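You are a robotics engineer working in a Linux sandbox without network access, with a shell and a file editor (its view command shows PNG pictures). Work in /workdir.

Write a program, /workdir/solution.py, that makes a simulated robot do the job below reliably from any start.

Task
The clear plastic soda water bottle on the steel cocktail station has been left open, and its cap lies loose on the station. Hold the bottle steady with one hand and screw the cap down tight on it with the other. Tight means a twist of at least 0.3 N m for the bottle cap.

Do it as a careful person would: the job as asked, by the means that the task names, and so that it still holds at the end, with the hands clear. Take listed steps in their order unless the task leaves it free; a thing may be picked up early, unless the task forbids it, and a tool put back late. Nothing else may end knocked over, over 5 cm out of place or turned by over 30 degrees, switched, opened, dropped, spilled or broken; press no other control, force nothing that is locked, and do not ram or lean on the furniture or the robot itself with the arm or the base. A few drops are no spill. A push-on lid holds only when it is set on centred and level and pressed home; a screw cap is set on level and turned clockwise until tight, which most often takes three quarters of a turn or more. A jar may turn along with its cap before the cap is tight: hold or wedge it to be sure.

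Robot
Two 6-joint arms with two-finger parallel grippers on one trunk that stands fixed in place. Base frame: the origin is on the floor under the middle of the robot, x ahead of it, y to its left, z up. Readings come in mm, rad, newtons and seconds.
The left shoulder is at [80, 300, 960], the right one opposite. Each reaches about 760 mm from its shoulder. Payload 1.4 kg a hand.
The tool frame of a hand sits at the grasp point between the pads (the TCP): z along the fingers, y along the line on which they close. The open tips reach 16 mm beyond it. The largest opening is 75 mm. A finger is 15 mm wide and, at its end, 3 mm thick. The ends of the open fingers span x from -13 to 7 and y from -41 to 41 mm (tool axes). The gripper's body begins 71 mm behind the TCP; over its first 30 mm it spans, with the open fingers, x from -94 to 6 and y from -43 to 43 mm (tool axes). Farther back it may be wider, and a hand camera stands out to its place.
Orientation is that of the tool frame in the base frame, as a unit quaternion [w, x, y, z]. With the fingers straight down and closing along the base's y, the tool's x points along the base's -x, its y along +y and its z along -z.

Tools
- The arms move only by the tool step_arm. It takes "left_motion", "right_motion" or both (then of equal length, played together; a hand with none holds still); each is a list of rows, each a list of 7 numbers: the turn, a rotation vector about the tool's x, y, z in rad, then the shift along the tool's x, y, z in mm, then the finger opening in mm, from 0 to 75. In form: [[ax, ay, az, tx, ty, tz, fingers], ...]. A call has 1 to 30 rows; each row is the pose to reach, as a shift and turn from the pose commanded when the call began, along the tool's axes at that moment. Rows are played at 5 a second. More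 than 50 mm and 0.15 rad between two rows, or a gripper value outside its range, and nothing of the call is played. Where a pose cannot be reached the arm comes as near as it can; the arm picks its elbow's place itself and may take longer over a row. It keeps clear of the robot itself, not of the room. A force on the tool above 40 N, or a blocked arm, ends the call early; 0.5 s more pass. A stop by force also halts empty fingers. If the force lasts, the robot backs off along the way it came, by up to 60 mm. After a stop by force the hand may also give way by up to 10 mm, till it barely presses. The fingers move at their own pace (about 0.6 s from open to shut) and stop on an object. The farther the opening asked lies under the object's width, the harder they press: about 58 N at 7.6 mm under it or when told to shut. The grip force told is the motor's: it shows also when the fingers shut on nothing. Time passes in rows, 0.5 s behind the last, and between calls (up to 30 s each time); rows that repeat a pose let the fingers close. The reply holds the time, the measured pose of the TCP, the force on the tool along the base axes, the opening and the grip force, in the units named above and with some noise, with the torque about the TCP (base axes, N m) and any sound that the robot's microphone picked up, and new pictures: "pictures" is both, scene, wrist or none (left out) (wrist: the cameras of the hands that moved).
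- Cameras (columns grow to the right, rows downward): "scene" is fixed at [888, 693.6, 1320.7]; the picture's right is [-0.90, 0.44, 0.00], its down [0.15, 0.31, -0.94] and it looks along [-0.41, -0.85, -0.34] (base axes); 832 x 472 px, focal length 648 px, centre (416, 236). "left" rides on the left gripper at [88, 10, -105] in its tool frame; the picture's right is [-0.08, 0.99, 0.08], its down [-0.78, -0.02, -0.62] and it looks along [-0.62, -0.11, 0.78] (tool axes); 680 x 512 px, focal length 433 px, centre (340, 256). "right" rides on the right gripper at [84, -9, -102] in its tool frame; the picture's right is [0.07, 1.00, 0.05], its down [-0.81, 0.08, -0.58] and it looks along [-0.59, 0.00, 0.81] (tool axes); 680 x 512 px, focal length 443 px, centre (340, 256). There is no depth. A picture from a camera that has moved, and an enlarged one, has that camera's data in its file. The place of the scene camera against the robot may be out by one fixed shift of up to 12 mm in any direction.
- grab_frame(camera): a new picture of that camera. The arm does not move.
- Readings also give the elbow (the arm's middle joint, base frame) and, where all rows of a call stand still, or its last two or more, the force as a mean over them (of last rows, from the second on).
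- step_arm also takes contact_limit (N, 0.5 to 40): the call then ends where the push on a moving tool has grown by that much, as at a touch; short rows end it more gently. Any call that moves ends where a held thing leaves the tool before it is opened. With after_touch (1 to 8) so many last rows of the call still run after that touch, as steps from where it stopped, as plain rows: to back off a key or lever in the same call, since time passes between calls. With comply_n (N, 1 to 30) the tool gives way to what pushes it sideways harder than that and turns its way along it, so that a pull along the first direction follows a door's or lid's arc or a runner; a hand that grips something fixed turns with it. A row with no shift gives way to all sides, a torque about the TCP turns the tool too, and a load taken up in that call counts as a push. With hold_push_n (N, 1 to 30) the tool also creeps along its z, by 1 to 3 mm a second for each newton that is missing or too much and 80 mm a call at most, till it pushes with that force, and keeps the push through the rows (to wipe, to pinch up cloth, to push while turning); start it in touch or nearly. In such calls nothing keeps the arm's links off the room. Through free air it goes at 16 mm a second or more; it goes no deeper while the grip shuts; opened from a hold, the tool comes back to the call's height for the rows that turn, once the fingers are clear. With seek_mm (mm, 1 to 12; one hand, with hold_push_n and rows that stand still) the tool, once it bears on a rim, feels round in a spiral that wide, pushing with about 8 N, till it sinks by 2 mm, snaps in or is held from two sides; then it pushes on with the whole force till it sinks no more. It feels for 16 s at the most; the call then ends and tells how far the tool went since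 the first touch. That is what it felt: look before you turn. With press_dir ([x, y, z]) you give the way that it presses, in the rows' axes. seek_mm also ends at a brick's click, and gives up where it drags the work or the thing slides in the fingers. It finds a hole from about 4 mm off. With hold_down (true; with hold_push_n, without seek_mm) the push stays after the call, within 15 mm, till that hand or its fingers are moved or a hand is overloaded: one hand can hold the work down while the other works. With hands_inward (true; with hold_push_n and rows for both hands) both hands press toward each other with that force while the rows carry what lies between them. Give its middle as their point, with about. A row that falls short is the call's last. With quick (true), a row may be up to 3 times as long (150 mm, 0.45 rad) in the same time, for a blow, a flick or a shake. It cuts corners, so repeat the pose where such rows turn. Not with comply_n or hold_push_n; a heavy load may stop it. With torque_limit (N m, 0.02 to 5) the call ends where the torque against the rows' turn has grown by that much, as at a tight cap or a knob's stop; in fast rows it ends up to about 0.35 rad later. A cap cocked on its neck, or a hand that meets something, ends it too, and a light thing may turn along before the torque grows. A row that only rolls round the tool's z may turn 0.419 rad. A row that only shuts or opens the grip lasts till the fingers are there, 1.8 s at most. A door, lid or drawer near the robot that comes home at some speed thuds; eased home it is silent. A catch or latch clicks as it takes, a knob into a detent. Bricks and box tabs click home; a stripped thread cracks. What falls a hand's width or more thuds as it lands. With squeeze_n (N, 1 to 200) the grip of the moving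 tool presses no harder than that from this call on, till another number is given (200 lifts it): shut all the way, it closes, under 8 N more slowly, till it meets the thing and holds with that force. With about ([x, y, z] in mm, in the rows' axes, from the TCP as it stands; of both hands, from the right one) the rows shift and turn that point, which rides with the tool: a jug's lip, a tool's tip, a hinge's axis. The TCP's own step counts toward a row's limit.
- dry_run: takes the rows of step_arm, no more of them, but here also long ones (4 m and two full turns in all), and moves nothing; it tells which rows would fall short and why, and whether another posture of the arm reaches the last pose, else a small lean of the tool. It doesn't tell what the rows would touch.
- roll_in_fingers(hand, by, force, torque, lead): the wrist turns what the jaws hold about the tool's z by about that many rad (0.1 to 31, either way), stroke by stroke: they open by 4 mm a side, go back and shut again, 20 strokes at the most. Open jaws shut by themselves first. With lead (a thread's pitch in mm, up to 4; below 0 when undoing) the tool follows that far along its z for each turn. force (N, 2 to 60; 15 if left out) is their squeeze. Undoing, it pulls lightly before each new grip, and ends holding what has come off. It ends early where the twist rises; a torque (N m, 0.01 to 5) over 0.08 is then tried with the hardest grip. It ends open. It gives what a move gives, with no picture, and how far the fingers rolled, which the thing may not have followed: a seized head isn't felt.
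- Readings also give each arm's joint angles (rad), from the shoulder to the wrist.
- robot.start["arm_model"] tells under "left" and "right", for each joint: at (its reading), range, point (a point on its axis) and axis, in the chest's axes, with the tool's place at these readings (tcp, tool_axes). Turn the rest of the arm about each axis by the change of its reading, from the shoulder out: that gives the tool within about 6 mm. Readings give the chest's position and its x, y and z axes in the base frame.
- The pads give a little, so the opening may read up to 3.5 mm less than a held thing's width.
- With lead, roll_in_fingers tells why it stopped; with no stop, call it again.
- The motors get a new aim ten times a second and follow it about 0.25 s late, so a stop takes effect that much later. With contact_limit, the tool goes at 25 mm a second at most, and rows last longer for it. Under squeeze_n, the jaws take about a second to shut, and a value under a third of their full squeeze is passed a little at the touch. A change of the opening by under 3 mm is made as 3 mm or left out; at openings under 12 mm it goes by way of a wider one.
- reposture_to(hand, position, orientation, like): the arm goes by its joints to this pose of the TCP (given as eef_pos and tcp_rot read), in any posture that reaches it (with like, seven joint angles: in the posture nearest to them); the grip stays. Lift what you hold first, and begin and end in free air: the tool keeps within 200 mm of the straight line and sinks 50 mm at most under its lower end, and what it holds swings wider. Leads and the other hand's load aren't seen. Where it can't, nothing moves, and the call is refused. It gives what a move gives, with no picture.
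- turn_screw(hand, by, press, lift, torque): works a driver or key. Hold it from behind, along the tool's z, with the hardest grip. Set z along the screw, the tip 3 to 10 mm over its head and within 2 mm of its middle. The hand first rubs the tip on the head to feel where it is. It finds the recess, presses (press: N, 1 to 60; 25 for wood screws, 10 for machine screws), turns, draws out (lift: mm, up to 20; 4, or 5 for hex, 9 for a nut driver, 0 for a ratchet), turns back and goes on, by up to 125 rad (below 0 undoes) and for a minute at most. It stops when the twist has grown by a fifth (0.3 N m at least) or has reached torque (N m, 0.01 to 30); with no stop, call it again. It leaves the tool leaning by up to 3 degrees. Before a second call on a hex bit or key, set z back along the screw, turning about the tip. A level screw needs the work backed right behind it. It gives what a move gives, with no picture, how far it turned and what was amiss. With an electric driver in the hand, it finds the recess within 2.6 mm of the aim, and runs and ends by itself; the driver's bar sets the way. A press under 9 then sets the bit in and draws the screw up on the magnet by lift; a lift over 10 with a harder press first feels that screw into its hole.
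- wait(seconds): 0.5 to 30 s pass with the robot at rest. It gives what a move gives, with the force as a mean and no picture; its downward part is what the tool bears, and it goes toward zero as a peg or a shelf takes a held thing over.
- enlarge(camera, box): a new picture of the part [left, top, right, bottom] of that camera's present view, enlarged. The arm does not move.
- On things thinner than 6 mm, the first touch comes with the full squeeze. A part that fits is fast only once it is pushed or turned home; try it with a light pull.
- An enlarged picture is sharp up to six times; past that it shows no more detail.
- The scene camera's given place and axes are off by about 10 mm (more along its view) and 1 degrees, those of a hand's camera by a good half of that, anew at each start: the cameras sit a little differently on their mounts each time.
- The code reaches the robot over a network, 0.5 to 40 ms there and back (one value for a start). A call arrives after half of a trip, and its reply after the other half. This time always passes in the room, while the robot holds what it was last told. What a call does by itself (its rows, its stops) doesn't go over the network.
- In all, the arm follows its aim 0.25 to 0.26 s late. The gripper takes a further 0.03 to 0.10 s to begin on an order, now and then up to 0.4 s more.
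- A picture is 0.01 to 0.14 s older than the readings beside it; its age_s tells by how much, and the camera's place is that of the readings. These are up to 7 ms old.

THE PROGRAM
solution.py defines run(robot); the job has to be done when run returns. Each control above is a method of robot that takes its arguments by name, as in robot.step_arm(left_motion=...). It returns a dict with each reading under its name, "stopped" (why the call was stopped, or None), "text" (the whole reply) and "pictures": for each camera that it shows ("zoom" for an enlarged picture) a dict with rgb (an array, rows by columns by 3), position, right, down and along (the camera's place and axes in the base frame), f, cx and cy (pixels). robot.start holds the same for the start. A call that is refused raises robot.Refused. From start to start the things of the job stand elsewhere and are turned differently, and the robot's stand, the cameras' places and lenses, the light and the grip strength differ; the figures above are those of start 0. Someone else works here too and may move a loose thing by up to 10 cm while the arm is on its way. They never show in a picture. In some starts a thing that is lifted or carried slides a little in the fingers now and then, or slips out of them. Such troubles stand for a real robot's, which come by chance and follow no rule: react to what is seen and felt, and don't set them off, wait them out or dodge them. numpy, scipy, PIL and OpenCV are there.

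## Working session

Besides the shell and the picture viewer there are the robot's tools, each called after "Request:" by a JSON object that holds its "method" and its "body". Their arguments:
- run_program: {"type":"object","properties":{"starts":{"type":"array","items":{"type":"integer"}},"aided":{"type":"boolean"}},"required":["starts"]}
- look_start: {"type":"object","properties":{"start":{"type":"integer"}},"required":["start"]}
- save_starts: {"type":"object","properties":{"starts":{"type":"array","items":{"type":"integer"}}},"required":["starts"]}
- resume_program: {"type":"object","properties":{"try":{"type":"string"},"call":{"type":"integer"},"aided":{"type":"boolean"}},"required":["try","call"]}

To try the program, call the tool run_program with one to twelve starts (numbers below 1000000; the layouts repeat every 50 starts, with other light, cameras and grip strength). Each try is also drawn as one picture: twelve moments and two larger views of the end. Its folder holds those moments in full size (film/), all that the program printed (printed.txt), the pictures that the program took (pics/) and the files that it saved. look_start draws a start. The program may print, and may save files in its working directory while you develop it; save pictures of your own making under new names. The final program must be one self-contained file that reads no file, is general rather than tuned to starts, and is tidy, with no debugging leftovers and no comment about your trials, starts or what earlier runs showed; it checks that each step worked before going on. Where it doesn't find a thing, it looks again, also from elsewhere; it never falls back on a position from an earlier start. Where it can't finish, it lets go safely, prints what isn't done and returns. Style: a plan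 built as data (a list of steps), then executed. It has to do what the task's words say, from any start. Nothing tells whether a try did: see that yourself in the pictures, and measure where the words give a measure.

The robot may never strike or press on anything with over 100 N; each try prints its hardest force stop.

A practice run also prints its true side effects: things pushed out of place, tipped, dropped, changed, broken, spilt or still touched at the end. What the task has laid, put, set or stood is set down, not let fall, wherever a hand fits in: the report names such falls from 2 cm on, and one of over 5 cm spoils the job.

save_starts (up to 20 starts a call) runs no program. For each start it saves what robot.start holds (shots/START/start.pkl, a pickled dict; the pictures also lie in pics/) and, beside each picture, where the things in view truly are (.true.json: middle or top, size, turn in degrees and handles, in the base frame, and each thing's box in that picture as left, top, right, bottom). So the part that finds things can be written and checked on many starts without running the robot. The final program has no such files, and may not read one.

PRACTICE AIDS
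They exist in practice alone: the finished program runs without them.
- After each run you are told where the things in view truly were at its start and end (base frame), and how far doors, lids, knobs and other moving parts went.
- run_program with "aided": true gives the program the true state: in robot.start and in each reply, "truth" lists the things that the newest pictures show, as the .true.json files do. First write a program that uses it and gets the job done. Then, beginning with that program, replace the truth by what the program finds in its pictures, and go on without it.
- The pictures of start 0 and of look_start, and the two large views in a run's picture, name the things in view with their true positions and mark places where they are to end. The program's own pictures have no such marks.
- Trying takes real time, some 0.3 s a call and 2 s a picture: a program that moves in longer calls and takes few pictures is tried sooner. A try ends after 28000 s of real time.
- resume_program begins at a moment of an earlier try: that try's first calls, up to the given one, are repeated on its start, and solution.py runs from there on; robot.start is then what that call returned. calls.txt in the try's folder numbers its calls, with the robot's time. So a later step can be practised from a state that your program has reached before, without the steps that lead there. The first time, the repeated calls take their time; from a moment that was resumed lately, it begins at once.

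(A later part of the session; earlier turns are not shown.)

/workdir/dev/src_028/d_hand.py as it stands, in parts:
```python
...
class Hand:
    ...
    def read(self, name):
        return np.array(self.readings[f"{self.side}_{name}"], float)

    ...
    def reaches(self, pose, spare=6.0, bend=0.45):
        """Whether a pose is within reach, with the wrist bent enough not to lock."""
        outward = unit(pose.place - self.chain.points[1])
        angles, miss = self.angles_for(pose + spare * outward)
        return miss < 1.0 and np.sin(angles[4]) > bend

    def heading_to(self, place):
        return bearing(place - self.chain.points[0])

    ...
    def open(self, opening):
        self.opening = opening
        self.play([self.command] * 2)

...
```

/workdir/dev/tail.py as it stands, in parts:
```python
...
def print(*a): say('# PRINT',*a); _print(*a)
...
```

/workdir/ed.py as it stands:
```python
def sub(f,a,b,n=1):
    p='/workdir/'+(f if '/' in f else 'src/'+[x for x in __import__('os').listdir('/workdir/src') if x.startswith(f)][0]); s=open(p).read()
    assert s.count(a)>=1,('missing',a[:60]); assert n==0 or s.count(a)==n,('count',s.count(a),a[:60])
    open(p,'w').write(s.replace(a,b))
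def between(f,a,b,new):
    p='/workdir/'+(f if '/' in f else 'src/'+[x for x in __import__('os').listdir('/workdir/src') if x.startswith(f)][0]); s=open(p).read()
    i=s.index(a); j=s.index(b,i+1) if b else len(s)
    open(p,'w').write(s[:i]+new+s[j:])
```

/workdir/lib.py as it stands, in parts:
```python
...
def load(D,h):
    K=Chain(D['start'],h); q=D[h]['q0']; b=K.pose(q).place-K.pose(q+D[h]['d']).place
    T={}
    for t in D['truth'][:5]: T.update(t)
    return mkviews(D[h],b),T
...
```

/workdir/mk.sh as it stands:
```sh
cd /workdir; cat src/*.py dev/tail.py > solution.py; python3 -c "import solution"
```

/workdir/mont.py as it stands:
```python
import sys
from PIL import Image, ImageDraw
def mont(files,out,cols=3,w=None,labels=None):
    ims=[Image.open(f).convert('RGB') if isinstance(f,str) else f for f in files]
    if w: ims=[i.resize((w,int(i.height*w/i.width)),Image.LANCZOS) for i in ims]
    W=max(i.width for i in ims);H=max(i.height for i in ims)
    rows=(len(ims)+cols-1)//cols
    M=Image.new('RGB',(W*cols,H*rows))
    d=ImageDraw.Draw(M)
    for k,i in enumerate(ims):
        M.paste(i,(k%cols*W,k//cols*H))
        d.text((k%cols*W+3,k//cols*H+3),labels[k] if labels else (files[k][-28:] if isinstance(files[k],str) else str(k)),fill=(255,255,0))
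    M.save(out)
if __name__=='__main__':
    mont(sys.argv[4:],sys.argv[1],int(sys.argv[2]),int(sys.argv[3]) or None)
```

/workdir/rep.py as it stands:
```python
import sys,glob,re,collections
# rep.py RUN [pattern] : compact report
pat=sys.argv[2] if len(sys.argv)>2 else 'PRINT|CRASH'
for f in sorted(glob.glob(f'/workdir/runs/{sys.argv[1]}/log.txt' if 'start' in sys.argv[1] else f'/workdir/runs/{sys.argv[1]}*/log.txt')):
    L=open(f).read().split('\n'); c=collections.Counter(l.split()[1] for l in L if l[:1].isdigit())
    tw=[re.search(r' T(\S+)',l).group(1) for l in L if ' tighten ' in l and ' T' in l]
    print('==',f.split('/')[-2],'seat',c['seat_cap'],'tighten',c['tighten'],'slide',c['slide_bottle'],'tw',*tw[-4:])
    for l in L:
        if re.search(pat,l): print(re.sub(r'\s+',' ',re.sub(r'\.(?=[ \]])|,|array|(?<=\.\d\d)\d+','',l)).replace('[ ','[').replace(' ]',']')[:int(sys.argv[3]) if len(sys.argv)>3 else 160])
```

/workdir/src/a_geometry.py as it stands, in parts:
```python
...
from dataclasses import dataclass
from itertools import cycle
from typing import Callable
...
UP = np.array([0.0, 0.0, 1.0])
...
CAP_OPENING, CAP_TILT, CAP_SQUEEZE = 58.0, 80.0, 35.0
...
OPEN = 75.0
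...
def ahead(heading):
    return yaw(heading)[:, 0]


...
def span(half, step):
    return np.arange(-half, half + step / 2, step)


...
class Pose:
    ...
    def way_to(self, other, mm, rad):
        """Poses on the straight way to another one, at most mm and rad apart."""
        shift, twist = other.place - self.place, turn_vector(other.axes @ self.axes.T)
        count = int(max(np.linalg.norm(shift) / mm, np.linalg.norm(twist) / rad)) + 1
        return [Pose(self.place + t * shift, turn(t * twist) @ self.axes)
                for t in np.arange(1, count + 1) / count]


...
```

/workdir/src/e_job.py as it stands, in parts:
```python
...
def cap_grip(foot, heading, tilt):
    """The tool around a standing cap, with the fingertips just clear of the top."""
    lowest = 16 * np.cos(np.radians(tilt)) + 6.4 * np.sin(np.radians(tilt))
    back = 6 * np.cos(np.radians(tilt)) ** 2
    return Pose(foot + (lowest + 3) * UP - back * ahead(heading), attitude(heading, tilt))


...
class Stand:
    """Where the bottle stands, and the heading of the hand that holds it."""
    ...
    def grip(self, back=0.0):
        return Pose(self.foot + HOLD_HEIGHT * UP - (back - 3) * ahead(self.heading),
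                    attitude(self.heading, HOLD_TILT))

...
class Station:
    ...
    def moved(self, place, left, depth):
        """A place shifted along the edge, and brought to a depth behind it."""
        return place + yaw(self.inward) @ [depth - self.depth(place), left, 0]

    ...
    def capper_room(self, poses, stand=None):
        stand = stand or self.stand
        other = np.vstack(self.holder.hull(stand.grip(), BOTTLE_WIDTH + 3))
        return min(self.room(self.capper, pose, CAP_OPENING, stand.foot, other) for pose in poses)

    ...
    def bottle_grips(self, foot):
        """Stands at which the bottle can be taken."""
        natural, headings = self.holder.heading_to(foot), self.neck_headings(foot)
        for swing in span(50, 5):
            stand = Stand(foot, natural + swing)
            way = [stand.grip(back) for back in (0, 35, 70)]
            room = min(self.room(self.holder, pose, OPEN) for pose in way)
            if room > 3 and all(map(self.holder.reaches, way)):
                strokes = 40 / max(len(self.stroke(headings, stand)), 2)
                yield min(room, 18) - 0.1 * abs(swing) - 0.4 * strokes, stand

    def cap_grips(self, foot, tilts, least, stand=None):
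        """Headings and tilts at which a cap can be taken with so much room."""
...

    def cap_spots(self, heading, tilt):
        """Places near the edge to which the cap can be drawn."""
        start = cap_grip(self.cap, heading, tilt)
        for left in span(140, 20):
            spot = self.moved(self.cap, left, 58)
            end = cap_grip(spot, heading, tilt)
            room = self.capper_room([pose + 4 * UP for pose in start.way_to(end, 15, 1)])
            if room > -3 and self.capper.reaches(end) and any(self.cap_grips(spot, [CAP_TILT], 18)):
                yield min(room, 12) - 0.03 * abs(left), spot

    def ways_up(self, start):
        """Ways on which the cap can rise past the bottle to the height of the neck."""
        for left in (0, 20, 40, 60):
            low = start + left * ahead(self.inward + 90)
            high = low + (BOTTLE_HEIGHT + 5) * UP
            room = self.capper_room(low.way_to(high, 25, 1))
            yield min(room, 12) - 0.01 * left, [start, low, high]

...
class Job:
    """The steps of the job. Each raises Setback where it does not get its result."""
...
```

Request:
{"method": "run_program", "body": {"starts": [450,451,452,453,454,456,458,459,462,465,473,487]}}

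```text
start 450: the program ran to its end; ended at 245 s after 155 calls; force stops 0; side effects: none; picture: runs/029_start450/film.png
truly, at the start (base frame, mm): soda water bottle middle [682.0, -74.0, 901.0], turned -1.0 degrees; still water bottle middle [653.0, -226.0, 875.0], turned -111.0 degrees; bottle cap middle [653.0, -226.0, 960.0], turned -111.0 degrees; bottle cap middle [659.0, 103.0, 794.0], turned 140.0 degrees; sugar syrup bottle middle [671.0, -572.0, 904.0], turned -46.0 degrees
truly, at the end (base frame, mm): soda water bottle middle [679.0, -70.0, 901.0], turned -2.0 degrees; bottle cap middle [653.0, -226.0, 960.0], turned -111.0 degrees; still water bottle middle [653.0, -226.0, 875.0], turned -111.0 degrees; bottle cap middle [672.0, -451.0, 950.0], turned -83.0 degrees; bottle cap middle [679.0, -70.0, 1011.0], turned -172.0 degrees; lime juice bottle middle [672.0, -451.0, 871.0], turned -83.0 degrees
The cap is screwed on tight.

start 451: the program ran to its end; ended at 262 s after 166 calls; force stops 0; side effects: none; picture: runs/029_start451/film.png
truly, at the start (base frame, mm): soda water bottle middle [619.0, 11.0, 907.0], turned 27.0 degrees; still water bottle middle [651.0, -239.0, 882.0], turned -136.0 degrees; bottle cap middle [651.0, -239.0, 966.0], turned -136.0 degrees; lime juice bottle middle [655.0, -465.0, 877.0], turned -125.0 degrees; bottle cap middle [655.0, -465.0, 956.0], turned -125.0 degrees; bottle cap middle [652.0, 94.0, 801.0], turned 44.0 degrees; sugar syrup bottle middle [671.0, -553.0, 910.0], turned -93.0 degrees; bottle cap middle [671.0, -553.0, 1023.0], turned -93.0 degrees; bar spoon middle [780.0, -460.0, 965.0], turned -158.0 degrees; whisky bottle middle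 [734.0, -567.0, 920.0], turned 114.0 degrees; rinse tin middle [796.0, -489.0, 877.0], turned 111.0 degrees
truly, at the end (base frame, mm): soda water bottle middle [614.0, 15.0, 907.0], turned 23.0 degrees; bottle cap middle [651.0, -239.0, 966.0], turned -136.0 degrees; still water bottle middle [651.0, -239.0, 882.0], turned -136.0 degrees; bottle cap middle [614.0, 15.0, 1017.0], turned 124.0 degrees; bottle cap middle [655.0, -465.0, 956.0], turned -125.0 degrees; lime juice bottle middle [655.0, -465.0, 877.0], turned -125.0 degrees; bottle cap middle [671.0, -553.0, 1023.0], turned -93.0 degrees
The cap is screwed on tight.

start 452: the program ran to its end; ended at 249 s after 155 calls; force stops 0; side effects: none; picture: runs/029_start452/film.png
truly, at the start (base frame, mm): soda water bottle middle [611.0, -149.0, 900.0], turned -52.0 degrees; still water bottle middle [597.0, -356.0, 875.0], turned -87.0 degrees; bottle cap middle [597.0, -356.0, 959.0], turned -87.0 degrees; lime juice bottle middle [562.0, -590.0, 870.0], turned -54.0 degrees; bottle cap middle [562.0, -590.0, 950.0], turned -54.0 degrees; rinse tin middle [663.0, -578.0, 870.0], turned 36.0 degrees; bar spoon middle [687.0, -554.0, 958.0], turned 126.0 degrees; bottle cap middle [665.0, -36.0, 794.0], turned 128.0 degrees; sugar syrup bottle middle [560.0, -701.0, 903.0], turned -116.0 degrees; bottle cap middle [560.0, -701.0, 1016.0], turned -116.0 degrees
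truly, at the end (base frame, mm): soda water bottle middle [608.0, -145.0, 900.0], turned -51.0 degrees; bottle cap middle [597.0, -356.0, 959.0], turned -87.0 degrees; bottle cap middle [608.0, -145.0, 1011.0], turned -179.0 degrees; still water bottle middle [597.0, -356.0, 875.0], turned -87.0 degrees; bottle cap middle [562.0, -590.0, 950.0], turned -54.0 degrees; lime juice bottle middle [562.0, -590.0, 870.0], turned -54.0 degrees
The cap is screwed on tight.

start 453: the program ran to its end; ended at 247 s after 157 calls; force stops 0; side effects: none; picture: runs/029_start453/film.png
truly, at the start (base frame, mm): soda water bottle middle [537.0, -51.0, 905.0], turned -23.0 degrees; still water bottle middle [515.0, -289.0, 879.0], turned -118.0 degrees; bottle cap middle [515.0, -289.0, 964.0], turned -118.0 degrees; lime juice bottle middle [528.0, -523.0, 874.0], turned -136.0 degrees; bottle cap middle [528.0, -523.0, 954.0], turned -136.0 degrees; bar spoon middle [603.0, -474.0, 963.0], turned -126.0 degrees; rinse tin middle [632.0, -490.0, 875.0], turned 143.0 degrees; bottle cap middle [556.0, 30.0, 798.0], turned 139.0 degrees; sugar syrup bottle middle [503.0, -625.0, 908.0], turned -100.0 degrees; whisky bottle middle [586.0, -633.0, 917.0], turned 141.0 degrees
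truly, at the end (base frame, mm): soda water bottle middle [531.0, -53.0, 905.0], turned -32.0 degrees; bottle cap middle [514.0, -290.0, 964.0], turned -118.0 degrees; still water bottle middle [514.0, -290.0, 879.0], turned -118.0 degrees; bottle cap middle [531.0, -53.0, 1015.0], turned -154.0 degrees; bottle cap middle [528.0, -523.0, 954.0], turned -136.0 degrees; bar spoon middle [603.0, -474.0, 963.0], turned -126.0 degrees; lime juice bottle middle [528.0, -523.0, 874.0], turned -136.0 degrees; rinse tin middle [632.0, -490.0, 875.0], turned 143.0 degrees; sugar syrup bottle middle [503.0, -625.0, 908.0], turned -100.0 degrees
The cap is screwed on tight.

start 454: the program ran to its end; ended at 260 s after 171 calls; force stops 0; side effects: none; picture: runs/029_start454/film.png
truly, at the start (base frame, mm): soda water bottle middle [613.0, -132.0, 896.0], turned -52.0 degrees; still water bottle middle [573.0, -335.0, 871.0], turned -158.0 degrees; bottle cap middle [573.0, -335.0, 955.0], turned -158.0 degrees; lime juice bottle middle [532.0, -571.0, 866.0], turned -146.0 degrees; bottle cap middle [532.0, -571.0, 945.0], turned -146.0 degrees; bottle cap middle [637.0, -17.0, 790.0], turned 113.0 degrees; sugar syrup bottle middle [516.0, -668.0, 899.0], turned -110.0 degrees; bar spoon middle [664.0, -569.0, 954.0], turned -171.0 degrees; bottle cap middle [516.0, -668.0, 1012.0], turned -110.0 degrees; rinse tin middle [673.0, -600.0, 866.0], turned 99.0 degrees; whisky bottle middle [587.0, -676.0, 909.0], turned 102.0 degrees
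truly, at the end (base frame, mm): soda water bottle middle [608.0, -134.0, 896.0], turned -50.0 degrees; bottle cap middle [573.0, -335.0, 955.0], turned -158.0 degrees; bottle cap middle [608.0, -134.0, 1006.0], turned 174.0 degrees; still water bottle middle [573.0, -335.0, 871.0], turned -158.0 degrees; bottle cap middle [532.0, -571.0, 945.0], turned -146.0 degrees; lime juice bottle middle [532.0, -571.0, 866.0], turned -146.0 degrees; bottle cap middle [516.0, -668.0, 1012.0], turned -110.0 degrees
The cap is screwed on tight.

start 456: the program ran to its end; ended at 269 s after 173 calls; force stops 0; side effects: none; picture: runs/029_start456/film.png
truly, at the start (base frame, mm): soda water bottle middle [609.0, -41.0, 888.0], turned -93.0 degrees; still water bottle middle [566.0, -305.0, 862.0], turned -45.0 degrees; bottle cap middle [566.0, -305.0, 947.0], turned -45.0 degrees; lime juice bottle middle [566.0, -541.0, 857.0], turned -146.0 degrees; bottle cap middle [566.0, -541.0, 937.0], turned -146.0 degrees; bar spoon middle [701.0, -477.0, 946.0], turned 176.0 degrees; bottle cap middle [630.0, 31.0, 781.0], turned 117.0 degrees; rinse tin middle [703.0, -510.0, 858.0], turned 85.0 degrees; sugar syrup bottle middle [540.0, -643.0, 891.0], turned -107.0 degrees; whisky bottle middle [621.0, -643.0, 900.0], turned 131.0 degrees
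truly, at the end (base frame, mm): soda water bottle middle [602.0, -36.0, 888.0], turned -87.0 degrees; bottle cap middle [566.0, -305.0, 947.0], turned -45.0 degrees; still water bottle middle [566.0, -305.0, 862.0], turned -45.0 degrees; bottle cap middle [602.0, -36.0, 998.0], turned -173.0 degrees; bottle cap middle [566.0, -541.0, 937.0], turned -146.0 degrees; lime juice bottle middle [566.0, -541.0, 857.0], turned -146.0 degrees; bar spoon middle [701.0, -477.0, 946.0], turned 176.0 degrees
The cap is screwed on tight.

start 458: the program ran to its end; ended at 251 s after 160 calls; force stops 0; side effects: none; picture: runs/029_start458/film.png
truly, at the start (base frame, mm): soda water bottle middle [508.0, -92.0, 907.0], turned -136.0 degrees; still water bottle middle [509.0, -231.0, 881.0], turned -55.0 degrees; bottle cap middle [509.0, -231.0, 966.0], turned -55.0 degrees; lime juice bottle middle [486.0, -459.0, 876.0], turned -147.0 degrees; bottle cap middle [541.0, 86.0, 800.0], turned 93.0 degrees
truly, at the end (base frame, mm): soda water bottle middle [504.0, -88.0, 907.0], turned -134.0 degrees; bottle cap middle [509.0, -231.0, 966.0], turned -55.0 degrees; still water bottle middle [509.0, -231.0, 881.0], turned -55.0 degrees; bottle cap middle [504.0, -88.0, 1017.0], turned 151.0 degrees; bottle cap middle [486.0, -459.0, 956.0], turned -147.0 degrees; lime juice bottle middle [486.0, -459.0, 876.0], turned -147.0 degrees; bar spoon middle [619.0, -495.0, 965.0], turned -134.0 degrees; rinse tin middle [646.0, -514.0, 877.0], turned 136.0 degrees
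The cap is screwed on tight.

start 459: the program ran to its end; ended at 252 s after 161 calls; force stops 0; side effects: none; picture: runs/029_start459/film.png
truly, at the start (base frame, mm): soda water bottle middle [591.0, -168.0, 896.0], turned -98.0 degrees; still water bottle middle [578.0, -306.0, 871.0], turned -66.0 degrees; bottle cap middle [578.0, -306.0, 955.0], turned -66.0 degrees; lime juice bottle middle [575.0, -539.0, 866.0], turned -66.0 degrees; bottle cap middle [575.0, -539.0, 946.0], turned -66.0 degrees; bottle cap middle [616.0, 30.0, 790.0], turned 142.0 degrees; sugar syrup bottle middle [566.0, -626.0, 899.0], turned -57.0 degrees; bottle cap middle [566.0, -626.0, 1012.0], turned -57.0 degrees; bar spoon middle [737.0, -478.0, 954.0], turned -159.0 degrees; whisky bottle middle [632.0, -637.0, 909.0], turned 105.0 degrees; rinse tin middle [753.0, -507.0, 866.0], turned 111.0 degrees; speed pourer middle [632.0, -637.0, 1066.0], turned 105.0 degrees
truly, at the end (base frame, mm): soda water bottle middle [586.0, -164.0, 896.0], turned -95.0 degrees; bottle cap middle [578.0, -306.0, 955.0], turned -66.0 degrees; bottle cap middle [586.0, -164.0, 1007.0], turned -164.0 degrees; still water bottle middle [578.0, -306.0, 871.0], turned -66.0 degrees; bottle cap middle [575.0, -539.0, 946.0], turned -66.0 degrees; lime juice bottle middle [575.0, -539.0, 866.0], turned -66.0 degrees; bottle cap middle [566.0, -626.0, 1012.0], turned -57.0 degrees
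The cap is screwed on tight.

start 462: the program ran to its end; ended at 256 s after 164 calls; force stops 0; side effects: none; picture: runs/029_start462/film.png
truly, at the start (base frame, mm): soda water bottle middle [627.0, -139.0, 898.0], turned -14.0 degrees; still water bottle middle [583.0, -305.0, 873.0], turned -88.0 degrees; bottle cap middle [583.0, -305.0, 957.0], turned -88.0 degrees; lime juice bottle middle [573.0, -539.0, 868.0], turned -111.0 degrees; bottle cap middle [573.0, -539.0, 947.0], turned -111.0 degrees; bottle cap middle [639.0, 29.0, 792.0], turned 65.0 degrees; sugar syrup bottle middle [575.0, -646.0, 901.0], turned -108.0 degrees; bottle cap middle [575.0, -646.0, 1014.0], turned -108.0 degrees; whisky bottle middle [646.0, -640.0, 911.0], turned 129.0 degrees; bar spoon middle [758.0, -513.0, 956.0], turned 147.0 degrees; rinse tin middle [743.0, -543.0, 868.0], turned 56.0 degrees; speed pourer middle [646.0, -640.0, 1068.0], turned 129.0 degrees
truly, at the end (base frame, mm): soda water bottle middle [623.0, -132.0, 898.0], turned -11.0 degrees; bottle cap middle [583.0, -305.0, 957.0], turned -88.0 degrees; still water bottle middle [583.0, -305.0, 873.0], turned -88.0 degrees; bottle cap middle [623.0, -132.0, 1009.0], turned 123.0 degrees; bottle cap middle [573.0, -539.0, 947.0], turned -111.0 degrees; lime juice bottle middle [573.0, -539.0, 868.0], turned -111.0 degrees
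The cap is screwed on tight.

start 465: the program ran to its end; ended at 250 s after 165 calls; force stops 0; side effects: none; picture: runs/029_start465/film.png
truly, at the start (base frame, mm): soda water bottle middle [621.0, -108.0, 898.0], turned -2.0 degrees; still water bottle middle [547.0, -348.0, 872.0], turned -144.0 degrees; bottle cap middle [547.0, -348.0, 957.0], turned -144.0 degrees; lime juice bottle middle [523.0, -574.0, 867.0], turned -150.0 degrees; bottle cap middle [523.0, -574.0, 947.0], turned -150.0 degrees; sugar syrup bottle middle [504.0, -658.0, 901.0], turned -113.0 degrees; bottle cap middle [607.0, -4.0, 791.0], turned 66.0 degrees; bar spoon middle [659.0, -579.0, 956.0], turned -164.0 degrees; rinse tin middle [673.0, -609.0, 868.0], turned 105.0 degrees; whisky bottle middle [574.0, -677.0, 910.0], turned 78.0 degrees
truly, at the end (base frame, mm): soda water bottle middle [622.0, -108.0, 898.0], turned -4.0 degrees; bottle cap middle [547.0, -348.0, 957.0], turned -144.0 degrees; still water bottle middle [547.0, -348.0, 872.0], turned -144.0 degrees; bottle cap middle [622.0, -108.0, 1008.0], turned 118.0 degrees; bottle cap middle [523.0, -574.0, 947.0], turned -150.0 degrees; lime juice bottle middle [523.0, -574.0, 867.0], turned -150.0 degrees
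The cap is screwed on tight.

start 473: the program ran to its end; ended at 283 s after 186 calls; force stops 0; side effects: none; picture: runs/029_start473/film.png
truly, at the start (base frame, mm): soda water bottle middle [633.0, -206.0, 907.0], turned -164.0 degrees; still water bottle middle [634.0, -307.0, 881.0], turned -48.0 degrees; bottle cap middle [634.0, -307.0, 966.0], turned -48.0 degrees; lime juice bottle middle [659.0, -537.0, 876.0], turned -79.0 degrees; bottle cap middle [678.0, 32.0, 800.0], turned 59.0 degrees
truly, at the end (base frame, mm): soda water bottle middle [630.0, -199.0, 907.0], turned -162.0 degrees; bottle cap middle [630.0, -199.0, 1017.0], turned 95.0 degrees; bottle cap middle [634.0, -307.0, 966.0], turned -48.0 degrees; still water bottle middle [634.0, -307.0, 881.0], turned -48.0 degrees; bottle cap middle [659.0, -537.0, 956.0], turned -79.0 degrees
The cap is screwed on tight.

start 487: the program ran to its end; ended at 228 s after 150 calls; force stops 0; side effects: none; picture: runs/029_start487/film.png
truly, at the start (base frame, mm): soda water bottle middle [641.0, -76.0, 903.0], turned -77.0 degrees; bottle cap middle [553.0, 61.0, 797.0], turned 153.0 degrees; still water bottle middle [793.0, -186.0, 878.0], turned -67.0 degrees
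truly, at the end (base frame, mm): soda water bottle middle [641.0, -75.0, 903.0], turned -77.0 degrees; bottle cap middle [553.0, 61.0, 797.0], turned 153.0 degrees
Could not draw the cap near the edge: there is no free place for the cap.
Could not draw the cap near the edge: there is no free place for the cap.
Could not draw the cap near the edge: there is no free place for the cap.
Could not draw the cap near the edge: there is no free place for the cap.
Could not draw the cap near the edge: there is no free place for the cap.
Could not draw the cap near the edge: there is no free place for the cap.
Could not draw the cap near the edge: there is no free place for the cap.
Could not draw the cap near the edge: there is no free place for the cap.
Not done: the cap is not on tight.
```

```bash
cd /workdir && python3 rep.py 029_start487 '^#' 200 | head -34; python3 rep.py 027_start337 '^#' 200 | head -22; python3 rep.py 029 | cut -c1-110 | grep ==
```

```text
== 029_start487 seat 0 tighten 0 slide 0 tw
# cal right [-1.4 -0.6 2.3] [-5.8 -3.5 1] lens [86.1 -8.3 -98.8] room -42.0
# cal left [-3 -0.2 -2.3] [-12.8 -1.3 2.2] lens [71.2 12.8 -96.6] room 47.3
# twin [642.6 -70.6 786] [8 -9.1 -3.1] 0.43
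# twin [808.8 -177.2 749] [-15.7 -6.6 -10.5] 0.15
# twin [794.1 -180.9 778.8] [-12.5 16.6 15] 0.14
# twin [763.2 -190.5 790.8] [21.3 25 7.2] 0.16
# twin [642.3 -70.5 814.4] [4.7 -6.3 -28] 0.29
# twin [797.1 -236.9 798.7] [8.9 -8 -14.9] 0.13
#b t to be seen 1 ((0.78) (([642.6 -70.6 786]) ([-8 9.1 3.1]))) 0.0s
# edge 47.6 [623.7 -91.3 786] depth 28
# survey [642.6 -70.6 786] [-20.8 7.8 5.4]
# 1 search STILL_WATER v4 [791.5 -180 789.4] s0.43 moved err 6.2s
#b e the bottle 18 ((11.16) Stand(foot=([642.6 -70.6 786]) heading=(36.49))) 0.9s
# 2 search BOTTLE v1 [644.2 -66.7 789.4] s0.56 moved[1.6 3.9 3.4] err 0.7s
# RIVAL (([639.8 -70.4 788.4]) (0.56))
# 3 search BOTTLE v1 [636.3 -75 784] s0.54 moved[-7.9 -8.3 -5.4] err 0.4s
# RIVAL (([640.1 -71.2 789.4]) (0.44))
# 4 search CAP v4 [552.1 67.6 783.3] s0.51 moved err 6.3s
#b take the cap 94 ((20.0) ((-25.28) 36)) 1.3s
# 5 search CAP v1 [549.5 64.3 788.6] s0.64 moved[-2.6 -3.2 5.3] err 0.2s
# 6 search CAP v1 [546 65.6 790.3] s0.71 moved[-3.5 1.3 1.7] err 0.2s
#b for the cap 0 0.3s
# PRINT Could not draw the cap near the edge: there is no free place for the cap.
# 7 search CAP v4 [545.7 71.1 790.8] s0.38 moved err 2.9s
#b take the cap 109 ((20.0) ((-25.23) 36)) 0.3s
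# 8 search CAP v1 [549.1 64.7 788.1] s0.69 moved[3.4 -6.4 -2.7] err 0.4s
# 9 search CAP v1 [545.9 66.1 790.2] s0.70 moved[-3.2 1.4 2.1] err 0.2s
#b for the cap 0 0.3s
# PRINT Could not draw the cap near the edge: there is no free place for the cap.
# 10 search CAP v4 [554.1 65.9 782.1] s0.50 moved err 3.7s
#b take the cap 93 ((20.0) ((-25.34) 36)) 0.4s
# 11 search CAP v1 [549.3 64.2 788.1] s0.66 moved[-4.8 -1.7 6] err 0.3s
# 12 search CAP v1 [546.1 65.6 790.1] s0.65 moved[-3.2 1.4 1.9] err 0.2s
== 027_start337 seat 4 tighten 40 slide 14 tw 0.17/-0.04 0.58/-0.48 0.86/-0.61 0.13/-0.12
# cal right [-1.3 -0.5 3.1] [-5.4 -3.8 0.9] lens [84.9 3.6 -96.1] room -42.4
# cal left [-3 -0.1 -3.1] [-12.7 -2.1 2.2] lens [84.3 6.5 -103.2] room -42.8
# twin [645.4 -72.5 786.3] [3.2 -6.4 -1.5] 0.40
# twin [810 -180 790.3] [0.5 -25 15] 0.16
# twin [799.3 -181.1 781.9] [-19.8 14.1 15] 0.14
# twin [799.3 -181 781.9] [-20 14.2 15] 0.14
# twin [799.9 -180.2 749.8] [-22.1 6.9 -13.1] 0.15
# twin [762.5 -194 804.8] [25 5.1 8.1] 0.16
#b t to be seen 1 ((0.75) (([645.4 -72.5 786.3]) ([-3.2 6.4 1.5]))) 0.0s
# edge 47.4 [622.4 -97.5 786.3] depth 34
# survey [645.4 -72.5 786.3] [-15.9 4.3 3.7]
# 1 search STILL_WATER v4 [797.7 -182.4 786.5] s0.48 moved err 3.1s
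#b e the bottle 18 ((12.5) Stand(foot=([645.4 -72.5 786.3]) heading=(36.22))) 0.4s
# 2 search BOTTLE v1 [639.4 -72.4 788.2] s0.62 moved[-6 0.1 1.9] err 0.2s
# 3 search BOTTLE v1 [636.1 -75.8 784.3] s0.64 moved[-3.3 -3.4 -3.9] err 0.2s
# 4 search CAP v4 [555.5 65.7 784.3] s0.51 moved err 2.6s
#b take the cap 94 ((20.0) ((-25.31) 36)) 0.3s
# 5 search CAP v1 [551.4 63.1 787.8] s0.79 moved[-4.1 -2.6 3.4] err 0.2s
# 6 search CAP v1 [551 63.3 788.4] s0.79 moved[-0.4 0.2 0.6] err 0.2s
#b for the cap 10 ((12.0) ([542.8 54.3 788.4])) 0.3s
#b take the cap 3 ((15.2) ((21.04) 80.0)) 0.1s
== 029_start450 seat 1 tighten 42 slide 14 tw 0.22/-0.06 0.55/-0.47 0.65/-0.5 0.01/-0.03
== 029_start451 seat 2 tighten 42 slide 14 tw 0.19/-0.16 0.53/-0.49 0.48/-0.53 0.13/-0.08
== 029_start452 seat 2 tighten 40 slide 16 tw 0.11/-0.14 0.54/-0.49 0.74/-0.74 0.03/-0.03
== 029_start453 seat 2 tighten 42 slide 12 tw 0.5/-0.54 0.54/-0.52 0.82/-0.78 0.28/-0.24
== 029_start454 seat 1 tighten 41 slide 24 tw 0.62/-0.41 0.56/-0.51 0.74/-0.55 0.1/-0.13
== 029_start456 seat 2 tighten 42 slide 27 tw 0.55/-0.47 0.55/-0.45 0.56/-0.56 0.13/-0.11
== 029_start458 seat 2 tighten 43 slide 14 tw 0.42/-0.31 0.58/-0.49 0.9/-0.71 0.26/-0.18
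== 029_start459 seat 2 tighten 42 slide 13 tw 0.57/-0.48 0.58/-0.48 0.78/-0.71 0.29/-0.26
== 029_start462 seat 2 tighten 42 slide 14 tw 0.26/-0.12 0.56/-0.45 0.7/-0.54 0.03/-0.03
== 029_start465 seat 7 tighten 39 slide 13 tw 0.54/-0.47 0.19/-0.05 0.62/-0.51 0.14/-0.15
== 029_start473 seat 8 tighten 40 slide 16 tw 0.17/-0.07 0.57/-0.46 0.57/-0.55 0.08/-0.16
== 029_start487 seat 0 tighten 0 slide 0 tw
```

View /workdir/runs/029_start487/film.png

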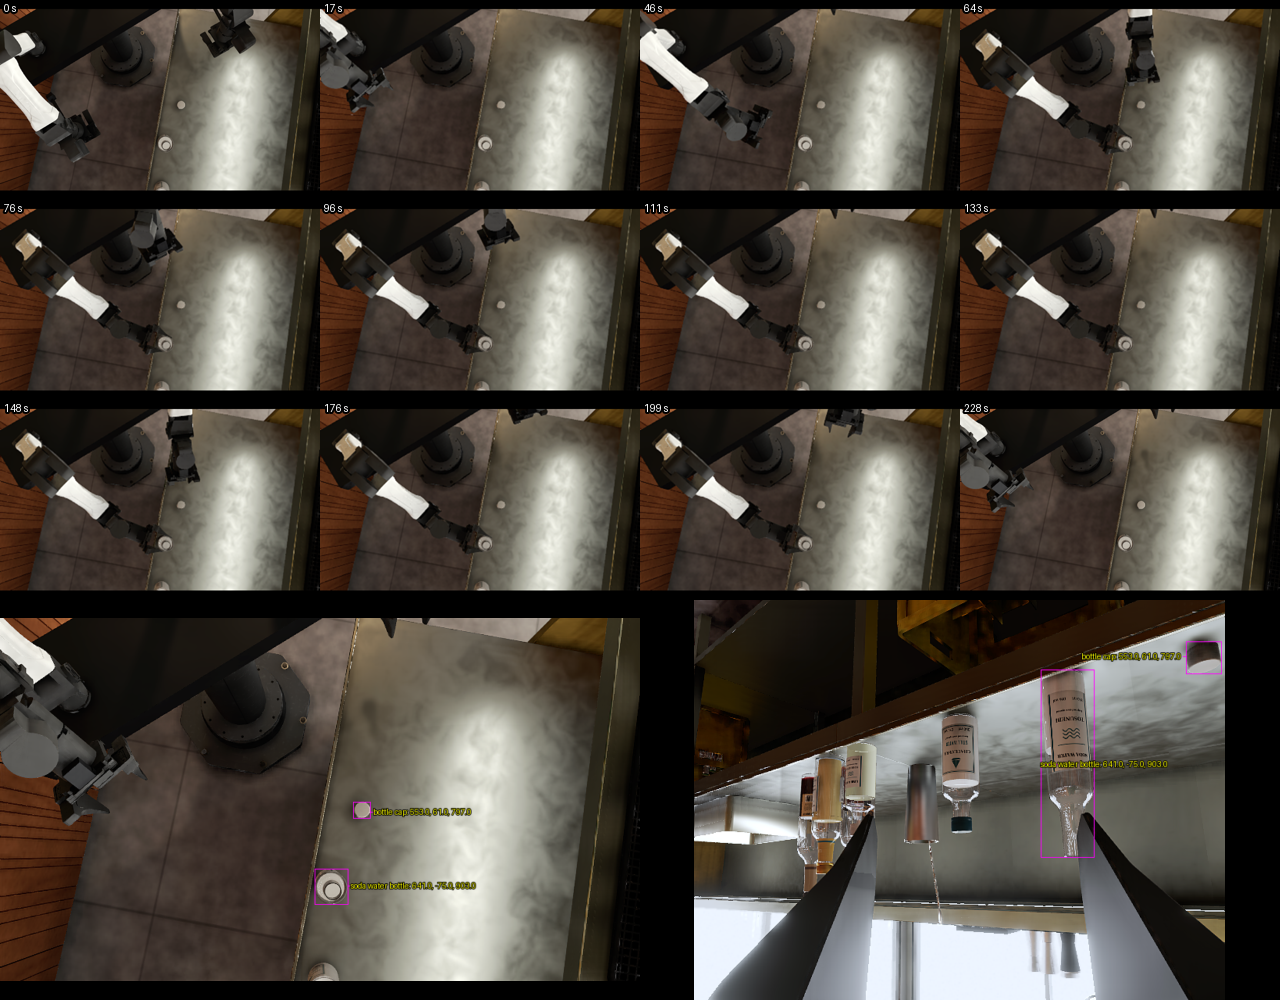

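```bash
cd /workdir; python3 - <<'E'
import glob,re,collections
d=collections.defaultdict(list)
for f in sorted(glob.glob('runs/02[3-9]_*/log.txt')):
    for l in open(f):
        m=re.match(r'#b (.{12}) (\d+) (?:\(\(?(-?[\d.inf]+))?',l)
        if m:
            k=m[1]+(' level' if '80.0))' in l and 'cap' in m[1] else '')
            d[k].append((int(m[2]),f[5:8]+f[14:17],round(float(m[3])) if m[3] and 'inf' not in m[3] else None))
for k,v in d.items(): print(k,len(v),sorted(v,key=lambda x:x[0])[:8],'\n    merit',sorted([x for x in v if x[2] is not None],key=lambda x:x[2])[:5])
E
cat t14.py
```

```text
e the bottle 84 [(0, '026314', None), (3, '026330', 6), (3, '028430', 4), (6, '026328', 5), (7, '026316', 7), (8, '028428', 6), (9, '026331', 11), (9, '027338', 9)] 
    merit [(3, '028430', 4), (6, '026328', 5), (11, '025311', 6), (3, '026330', 6), (11, '027361', 6)]
take the cap level 82 [(3, '027337', 15), (4, '024303', 10), (4, '025303', 11), (5, '024306', 17), (5, '025306', 17), (5, '025306', 17), (6, '023205', 11), (6, '024301', 19)] 
    merit [(4, '024303', 10), (6, '027314', 10), (7, '028428', 10), (6, '023205', 11), (7, '024219', 11)]
is no way up 81 [(4, '023205', 11), (4, '023207', 12), (4, '023210', 12), (4, '023212', 12), (4, '023213', 12), (4, '023215', 12), (4, '023219', 12), (4, '023220', 12)] 
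    merit [(4, '026332', 5), (4, '027314', 7), (4, '024303', 8), (4, '023205', 11), (4, '023207', 12)]
out of reach 90 [(14, '026323', -122), (15, '028423', -108), (17, '029473', -106), (24, '026329', -94), (24, '026329', -94), (24, '026330', -94), (24, '028429', -94), (24, '028430', -95)] 
    merit [(14, '026323', -122), (15, '028423', -108), (17, '029473', -106), (24, '028430', -95), (24, '026329', -94)]
take the cap 55 [(0, '026314', None), (0, '026314', None), (0, '026314', None), (8, '026321', 11), (9, '026323', 10), (9, '028421', 16), (11, '029453', 4), (12, '028423', 18)] 
    merit [(26, '029451', 4), (11, '029453', 4), (9, '026323', 10), (8, '026321', 11), (81, '023226', 12)]
 for the cap 52 [(0, '029487', None), (0, '029487', None), (0, '029487', None), (0, '029487', None), (0, '029487', None), (0, '029487', None), (0, '029487', None), (0, '029487', None)] 
    merit [(7, '029451', 7), (8, '023226', 11), (7, '025303', 11), (9, '026321', 11), (8, '028426', 11)]
e slid aside 18 [(1, '026314', None), (1, '026314', None), (1, '026314', None), (35, '028421', 28), (99, '027334', 18), (165, '027339', 28), (237, '027336', 18), (284, '029456', 25)] 
    merit [(358, '027314', 18), (99, '027334', 18), (237, '027336', 18), (391, '023226', 21), (366, '028426', 25)]
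t to be seen 36 [(1, '027314', 1), (1, '027336', 1), (1, '027337', 1), (1, '027355', 1), (1, '027361', 1), (1, '028421', 1), (1, '028422', 1), (1, '028423', 1)] 
    merit [(1, '027314', 1), (2, '027333', 1), (2, '027334', 1), (2, '027335', 1), (1, '027336', 1)]
from lib import *
import json,types
from multiprocessing import Pool
def layout(n):
    T={}
    for f in glob.glob(f'shots/{n}/pics/*.true.json'): T.update(truth({'truth':json.load(open(f))['things']}))
    return T
def f(a):
    n,seed=a; T=layout(n); rng=np.random.default_rng(n*100+seed); B,C,S=T['bottle'],T['cap'],T['still']
    for _ in range(5000):
        h=rng.uniform(-8,8)+(47 if n==37 else 0); e=B-rng.uniform(26,98)*ahead(h); d=lambda p:(p-e)@ahead(h)
        if 50<d(C)<105 and 24<d(S)<105: break
    what=''
    if seed:
        for _ in range(1000):
            k=rng.integers(2); v=rng.uniform(30,100)*ahead(rng.uniform(0,360)); b,c=B+v*(k==0),C+v*(k==1)
            if d(b)>30 and d(c)>25 and flat_distance(b,c)>65 and flat_distance(b,S)>78: B,C=b,c; what='BC'[k]+str(v[:2].round()); break
    rob=types.SimpleNamespace(start=pickle.load(open(f'shots/{n}/start.pkl','rb'))); j=Job(rob); st=j.station
    def put(hand,pose,name):
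        q,m=hand.angles_for(pose)
        if m>10: raise Setback('unreachable '+name+' %.0f'%m)
        a=np.zeros(7); a[hand.chain.joints]=q; hand.readings[hand.side+'_joint angles']=a
    for hd in(j.capper,j.holder): put(hd,hd.lookout(*REST),'rest')
    st.inward,st.edge,st.neighbour,st.cap=h,e,S,C; o=f'{n} {what} B{B[:2].round()} d{d(B):.0f} C{C[:2].round()} d{d(C):.0f}'
    try:
        s=best(st.bottle_grips(B),'bottle'); st.home=st.stand=s; o+=f' h{s.heading:.0f}'
        put(j.holder,s.overview(),'overview'); put(j.holder,j.stand_off(s),'standoff'); put(j.holder,s.grip(),'grip')
        r=min(st.room(j.holder,p,OPEN) for p in j.holder.lookout(*REST).way_to(s.overview(),15,.1)+s.overview().way_to(j.stand_off(s),15,.1))
        if r<8: o+=f' APPROACH{r:.0f}'
        if not any(st.cap_grips(st.cap, STEEP_TILTS + [CAP_TILT], 10)):
            st.stand=best([*st.roomy_stands(),(-np.inf,st.stand)],''); o+=f' room{(st.stand.foot-B)[:2].round()}'
        def sight(hh):
            for distance in (120, 50):
                grips = [cap_grip(st.cap, hh, tilt) for tilt in (45, 50, 55)]
                poses = [grip + -(distance + more) * grip.axes[:, 2] for more in (0, 25, 50, 75) for grip in grips]
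                p=next(filter(j.capper.reaches, poses), poses[-1]); put(j.capper,p,'sight')
                if st.capper_room([p])<0: return ' SIGHT%.0f'%st.capper_room([p])
            return ''
        if not any(st.cap_grips(st.cap,[CAP_TILT],12)):
            hh,t=best(st.cap_grips(st.cap,STEEP_TILTS,0),'steep'); o+=sight(hh); st.cap=best(st.cap_spots(hh,t),'spot'); o+=f' fetch{t}'
        hh,t=best(st.cap_grips(st.cap,[CAP_TILT],6),'level'); o+=sight(hh); g=cap_grip(st.cap,hh,t)
        put(j.capper,drawn_back(g,35,30,70),'pre'); put(j.capper,drawn_back(g,60,40,66),'leave0')
        for p in best(st.ways_up(g+25*UP),''): put(j.capper,p,'up')
        w,k=best(st.work_stands(),'work'); o+=f' work{(w.foot-B)[:2].round()} sw{w.heading-s.heading:.0f} k{np.ptp(k):.0f}'
        for hh in k:
            g=cap_grip(w.foot+220*UP,hh,80); put(j.capper,g,'neck'); q=j.capper.read_angles(); put(j.capper,drawn_back(g,25,12,76),'leave1 %.0f %s'%(hh,q)); put(j.capper,drawn_back(g,60,40,66),'leave %.0f %s'%(hh,q)); put(j.capper,g,'neck')
    except Setback as x: o+=f' FAIL {x}'
    return o.replace('. ',' ').replace('.]',']')
if __name__=='__main__':
    A=[(n,int(s)) for s in sys.argv[2:] for n in range(40)]
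    import re
    for o in Pool(2).imap(f,A):
        if re.search(sys.argv[1],o): print(re.sub(' +',' ',o))
```

```bash
cd /workdir && PYTHONPATH=/workdir python3 - <<'E'
from ed import *
between('e_','    def cap_spots(self, heading, tilt):','    def ways_up(','''    def cap_spots(self, heading, tilt):
        """Places near the edge to which the cap can be drawn."""
        start = cap_grip(self.cap, heading, tilt)
        for left, depth in product(span(140, 20), (58, 47, 36)):
            spot = self.moved(self.cap, left, depth)
            end = cap_grip(spot, heading, tilt)
            room = self.capper_room([pose + 4 * UP for pose in start.way_to(end, 15, 1)])
            if room > -3 and self.capper.reaches(end):
                for merit, _ in self.cap_grips(spot, [CAP_TILT], 10):
                    yield min(room, 12) + merit - 0.03 * abs(left) + 0.2 * depth, spot

''')
sub('a_','from itertools import cycle','from itertools import cycle, product')
E
sh mk.sh; python3 - <<'E'
import re
s=open('/workdir/t14.py').read()
s=s.replace("    for _ in range(5000):","    if seed>=100: B,C,S=[p+np.r_[rng.uniform(-15,15,2),0] for p in (B,C,S)]\n    for _ in range(5000):").replace("    if seed:\n","    if 0<seed<100:\n")
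s=s.replace("o+=f' fetch{t}'","o+=f' fetch{t} to{(st.cap-C)[:2].round()} d{d(st.cap):.0f}'").replace("d{d(C):.0f}'","d{d(C):.0f} S{(S-B)[:2].round()}'")
open('/workdir/t14.py','w').write(s)
E
time python3 t14.py . 0
```

```text
0 B[682 -74] d92 C[659 103] d84 S[ -29 -152] h20 work[-28 18] sw36 k45
1 B[619 11] d29 C[652 94] d57 S[ 32 -250] h34 work[0 0] sw12 k45
2 B[ 611 -149] d39 C[665 -36] d78 S[ -14 -207] h30 work[0 0] sw12 k30
3 B[537 -51] d66 C[556 30] d89 S[ -22 -238] h28 fetch46 to[-32 18] d58 work[0 0] sw12 k45
4 B[ 613 -132] d70 C[637 -17] d84 S[ -40 -203] h32 work[0 0] sw24 k45
5 B[ 575 -107] d87 C[579 57] d95 S[ -3 -158] h26 fetch36 to[-37 -1] d58 work[0 0] sw12 k45
6 B[609 -41] d91 C[630 31] d103 S[ -43 -264] h30 room[-29 -22] fetch36 to[-43 25] d58 work[0 0] sw12 k45
7 B[648 -62] d59 C[654 104] d85 S[ 30 -175] h37 fetch36 to[-26 -3] d58 work[0 0] sw24 k45
8 B[508 -92] d27 C[541 86] d52 S[ 1 -139] h25 work[0 0] sw12 k45
9 B[ 591 -168] d62 C[616 30] d101 S[ -13 -138] h29 fetch36 to[-43 -3] d58 work[0 0] sw12 k30
10 B[635 -60] d41 C[672 124] d76 S[ 43 -150] h23 work[0 0] sw24 k45
11 B[ 579 -118] d42 C[623 134] d64 S[ 30 -77] h19 work[0 0] sw12 k45
12 B[ 627 -139] d73 C[639 29] d76 S[ -44 -166] h31 work[-6 20] sw24 k45
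13 B[626 -51] d62 C[643 57] d65 S[ -47 -224] h24 work[0 0] sw24 k45
14 B[617 -40] d77 C[636 38] d90 S[ 4 -246] h30 room[-15 -24] fetch56 to[-30 23] d58 work[0 0] sw12 k45
15 B[ 621 -108] d85 C[607 -4] d63 S[ -74 -240] h34 work[0 0] sw24 k45
16 B[ 634 -109] d98 C[598 120] d51 S[ -37 -101] h-12 work[-32 22] sw48 k45
17 B[495 -70] d79 C[519 63] d87 S[ -50 -183] h28 fetch36 to[-29 3] d58 work[0 0] sw12 k45
18 B[ 669 -116] d61 C[665 76] d59 S[ 8 -132] h17 work[-1 80] sw48 k45
19 B[654 15] d65 C[642 169] d58 S[ -1 -188] h28 work[0 0] sw24 k45
20 B[608 -66] d73 C[623 67] d91 S[ -7 -195] h28 fetch36 to[-33 -1] d58 work[0 0] sw12 k45
21 B[ 634 -103] d52 C[684 -11] d90 S[ -35 -210] h34 fetch56 to[-29 24] d58 work[0 0] sw24 k45
22 B[614 -75] d30 C[684 79] d81 S[ 13 -168] h27 work[0 0] sw12 k45
23 B[ 633 -206] d54 C[678 32] d86 S[ 1 -101] h4 fetch50 to[-28 1] d58 work[ 7 140] sw48 k45
24 B[555 -84] d52 C[579 74] d89 S[ 41 -181] h24 fetch36 to[-31 -3] d58 work[0 0] sw12 k45
25 B[625 15] d59 C[652 122] d92 S[ 19 -213] h29 fetch36 to[-35 18] d58 work[0 0] sw24 k45
26 B[545 -43] d33 C[584 31] d62 S[ 14 -232] h28 fetch65 to[-1 20] d58 work[0 0] sw12 k45
27 B[ 587 -139] d47 C[635 53] d73 S[ 22 -134] h22 work[0 0] sw24 k45
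28 B[625 -96] d89 C[616 146] d85 S[ -6 -88] h-10 fetch36 to[-27 -1] d58 work[-25 20] sw48 k45
29 B[ 588 -213] d42 C[657 33] d87 S[ 17 -99] h9 fetch42 to[-29 3] d58 work[ 9 59] sw36 k45
30 B[ 635 -188] d90 C[634 48] d96 S[-49 -81] h-29 fetch36 to[-38 -1] d58 work[-27 59] sw60 k30
31 B[642 -39] d52 C[635 189] d68 S[ -10 -114] h9 work[-2 20] sw36 k45
32 B[676 -44] d92 C[664 80] d79 S[ -23 -201] h48 work[-27 0] sw0 k45
33 B[ 630 -132] d47 C[656 50] d65 S[ -1 -146] h31 work[ 1 20] sw24 k45
34 B[637 -13] d39 C[684 43] d87 S[ -2 -255] h26 room[ 8 -50] fetch50 to[-30 19] d58 work[0 0] sw24 k45
35 B[641 -49] d86 C[634 36] d73 S[ -21 -257] h23 room[ -2 -25] work[0 0] sw24 k45
36 B[593 -18] d50 C[640 43] d95 S[ -23 -250] h33 room[ -2 -50] fetch36 to[-37 1] d58 work[0 0] sw12 k45
37 B[641 -76] d34 C[553 61] d81 S[ 152 -110] h36 fetch36 to[-22 -26] d47 work[0 0] sw24 k45
38 B[ 599 -165] d46 C[639 37] d90 S[ -7 -106] h4 fetch42 to[-32 -1] d58 work[-0 20] sw36 k38
39 B[669 -38] d87 C[666 51] d88 S[ 1 -238] h33 room[ 1 -25] fetch50 to[-30 -1] d58 work[0 0] sw24 k45
real	0m49.303s
user	1m32.182s
sys	0m0.298s
```

```bash
cd /workdir && time python3 t14.py 'FAIL|APPR|SIGHT' 100 101 102 103 104 105 106 107
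```

```text
11 B[ 581 -130] d57 C[629 125] d81 S[ 22 -69] FAIL bottle
30 B[ 639 -195] d92 C[628 33] d60 S[-59 -61] FAIL bottle
30 B[ 633 -191] d82 C[628 44] d75 S[-39 -67] FAIL bottle
real	5m31.160s
user	10m55.963s
sys	0m1.385s
```

```bash
cd /workdir && cat > t19.py <<'E'
from lib import *
import types
for n,B,d,S in [(11,[581,-130],57,[22,-69]),(30,[639,-195],92,[-59,-61]),(30,[633,-191],82,[-39,-67]),(30,[633,-191],82,[-10,-72]),(30,[660,-150],82,[-30,-75]),(30,[635,-188],90,[-49,-81])]:
    rob=types.SimpleNamespace(start=pickle.load(open(f'shots/{n}/start.pkl','rb'))); j=Job(rob); st=j.station
    B=np.r_[B,785.]; st.inward,st.edge,st.neighbour=0,B-d*ahead(0),B+np.r_[S,0]
    nat=j.holder.heading_to(B); o=[]
    for sw in span(70,10):
        s=Stand(B,nat+sw); way=[s.grip(b) for b in(0,35,70)]
        o.append('%d:%.0f%s'%(sw,min(st.room(j.holder,p,OPEN) for p in way),'' if all(map(j.holder.reaches,way)) else 'x'))
    print(S,*o)
E
python3 t19.py
```

```text
[22, -69] -70:20x -60:13x -50:6x -40:1 -30:-2 -20:-2 -10:-0 0:-2 10:-7 20:-15 30:-21 40:-22 50:-23x 60:-25x 70:-21x
[-59, -61] -70:11x -60:12x -50:8x -40:-0 -30:-12 -20:-22 -10:-21 0:-24 10:-23 20:-21 30:-28 40:-25 50:-19x 60:-23x 70:-24x
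[-39, -67] -70:3x -60:3x -50:5x -40:3 -30:-4 -20:-11 -10:-23 0:-23 10:-24 20:-27 30:-19 40:-23 50:-17x 60:-21x 70:-19x
[-10, -72] -70:7x -60:2x -50:-2x -40:-2 -30:0 -20:-1 -10:-5 0:-13 10:-19 20:-23 30:-24 40:-25 50:-19x 60:-21x 70:-16x
[-30, -75] -70:7x -60:6x -50:8x -40:8 -30:3 -20:-5 -10:-16 0:-23 10:-23 20:-27 30:-22 40:-19 50:-25x 60:-20x 70:-19x
[-49, -81] -70:20x -60:21x -50:22x -40:17 -30:8 -20:-3 -10:-12 0:-21 10:-23 20:-26 30:-27 40:-26 50:-29x 60:-19x 70:-25x
```

```bash
cd /workdir && PYTHONPATH=/workdir python3 - <<'E'
from ed import *
sub('e_','if room > 3 and all(map(self.holder.reaches, way)):','if room > -3 and all(map(self.holder.reaches, way)):')
sub('e_','yield min(room, 18) - 0.1 * abs(swing) - 0.4 * strokes, stand','yield min(room, 18) + min(room, 6) - 0.1 * abs(swing) - 0.4 * strokes, stand')
E
sh mk.sh
```

```text
(no output)
```

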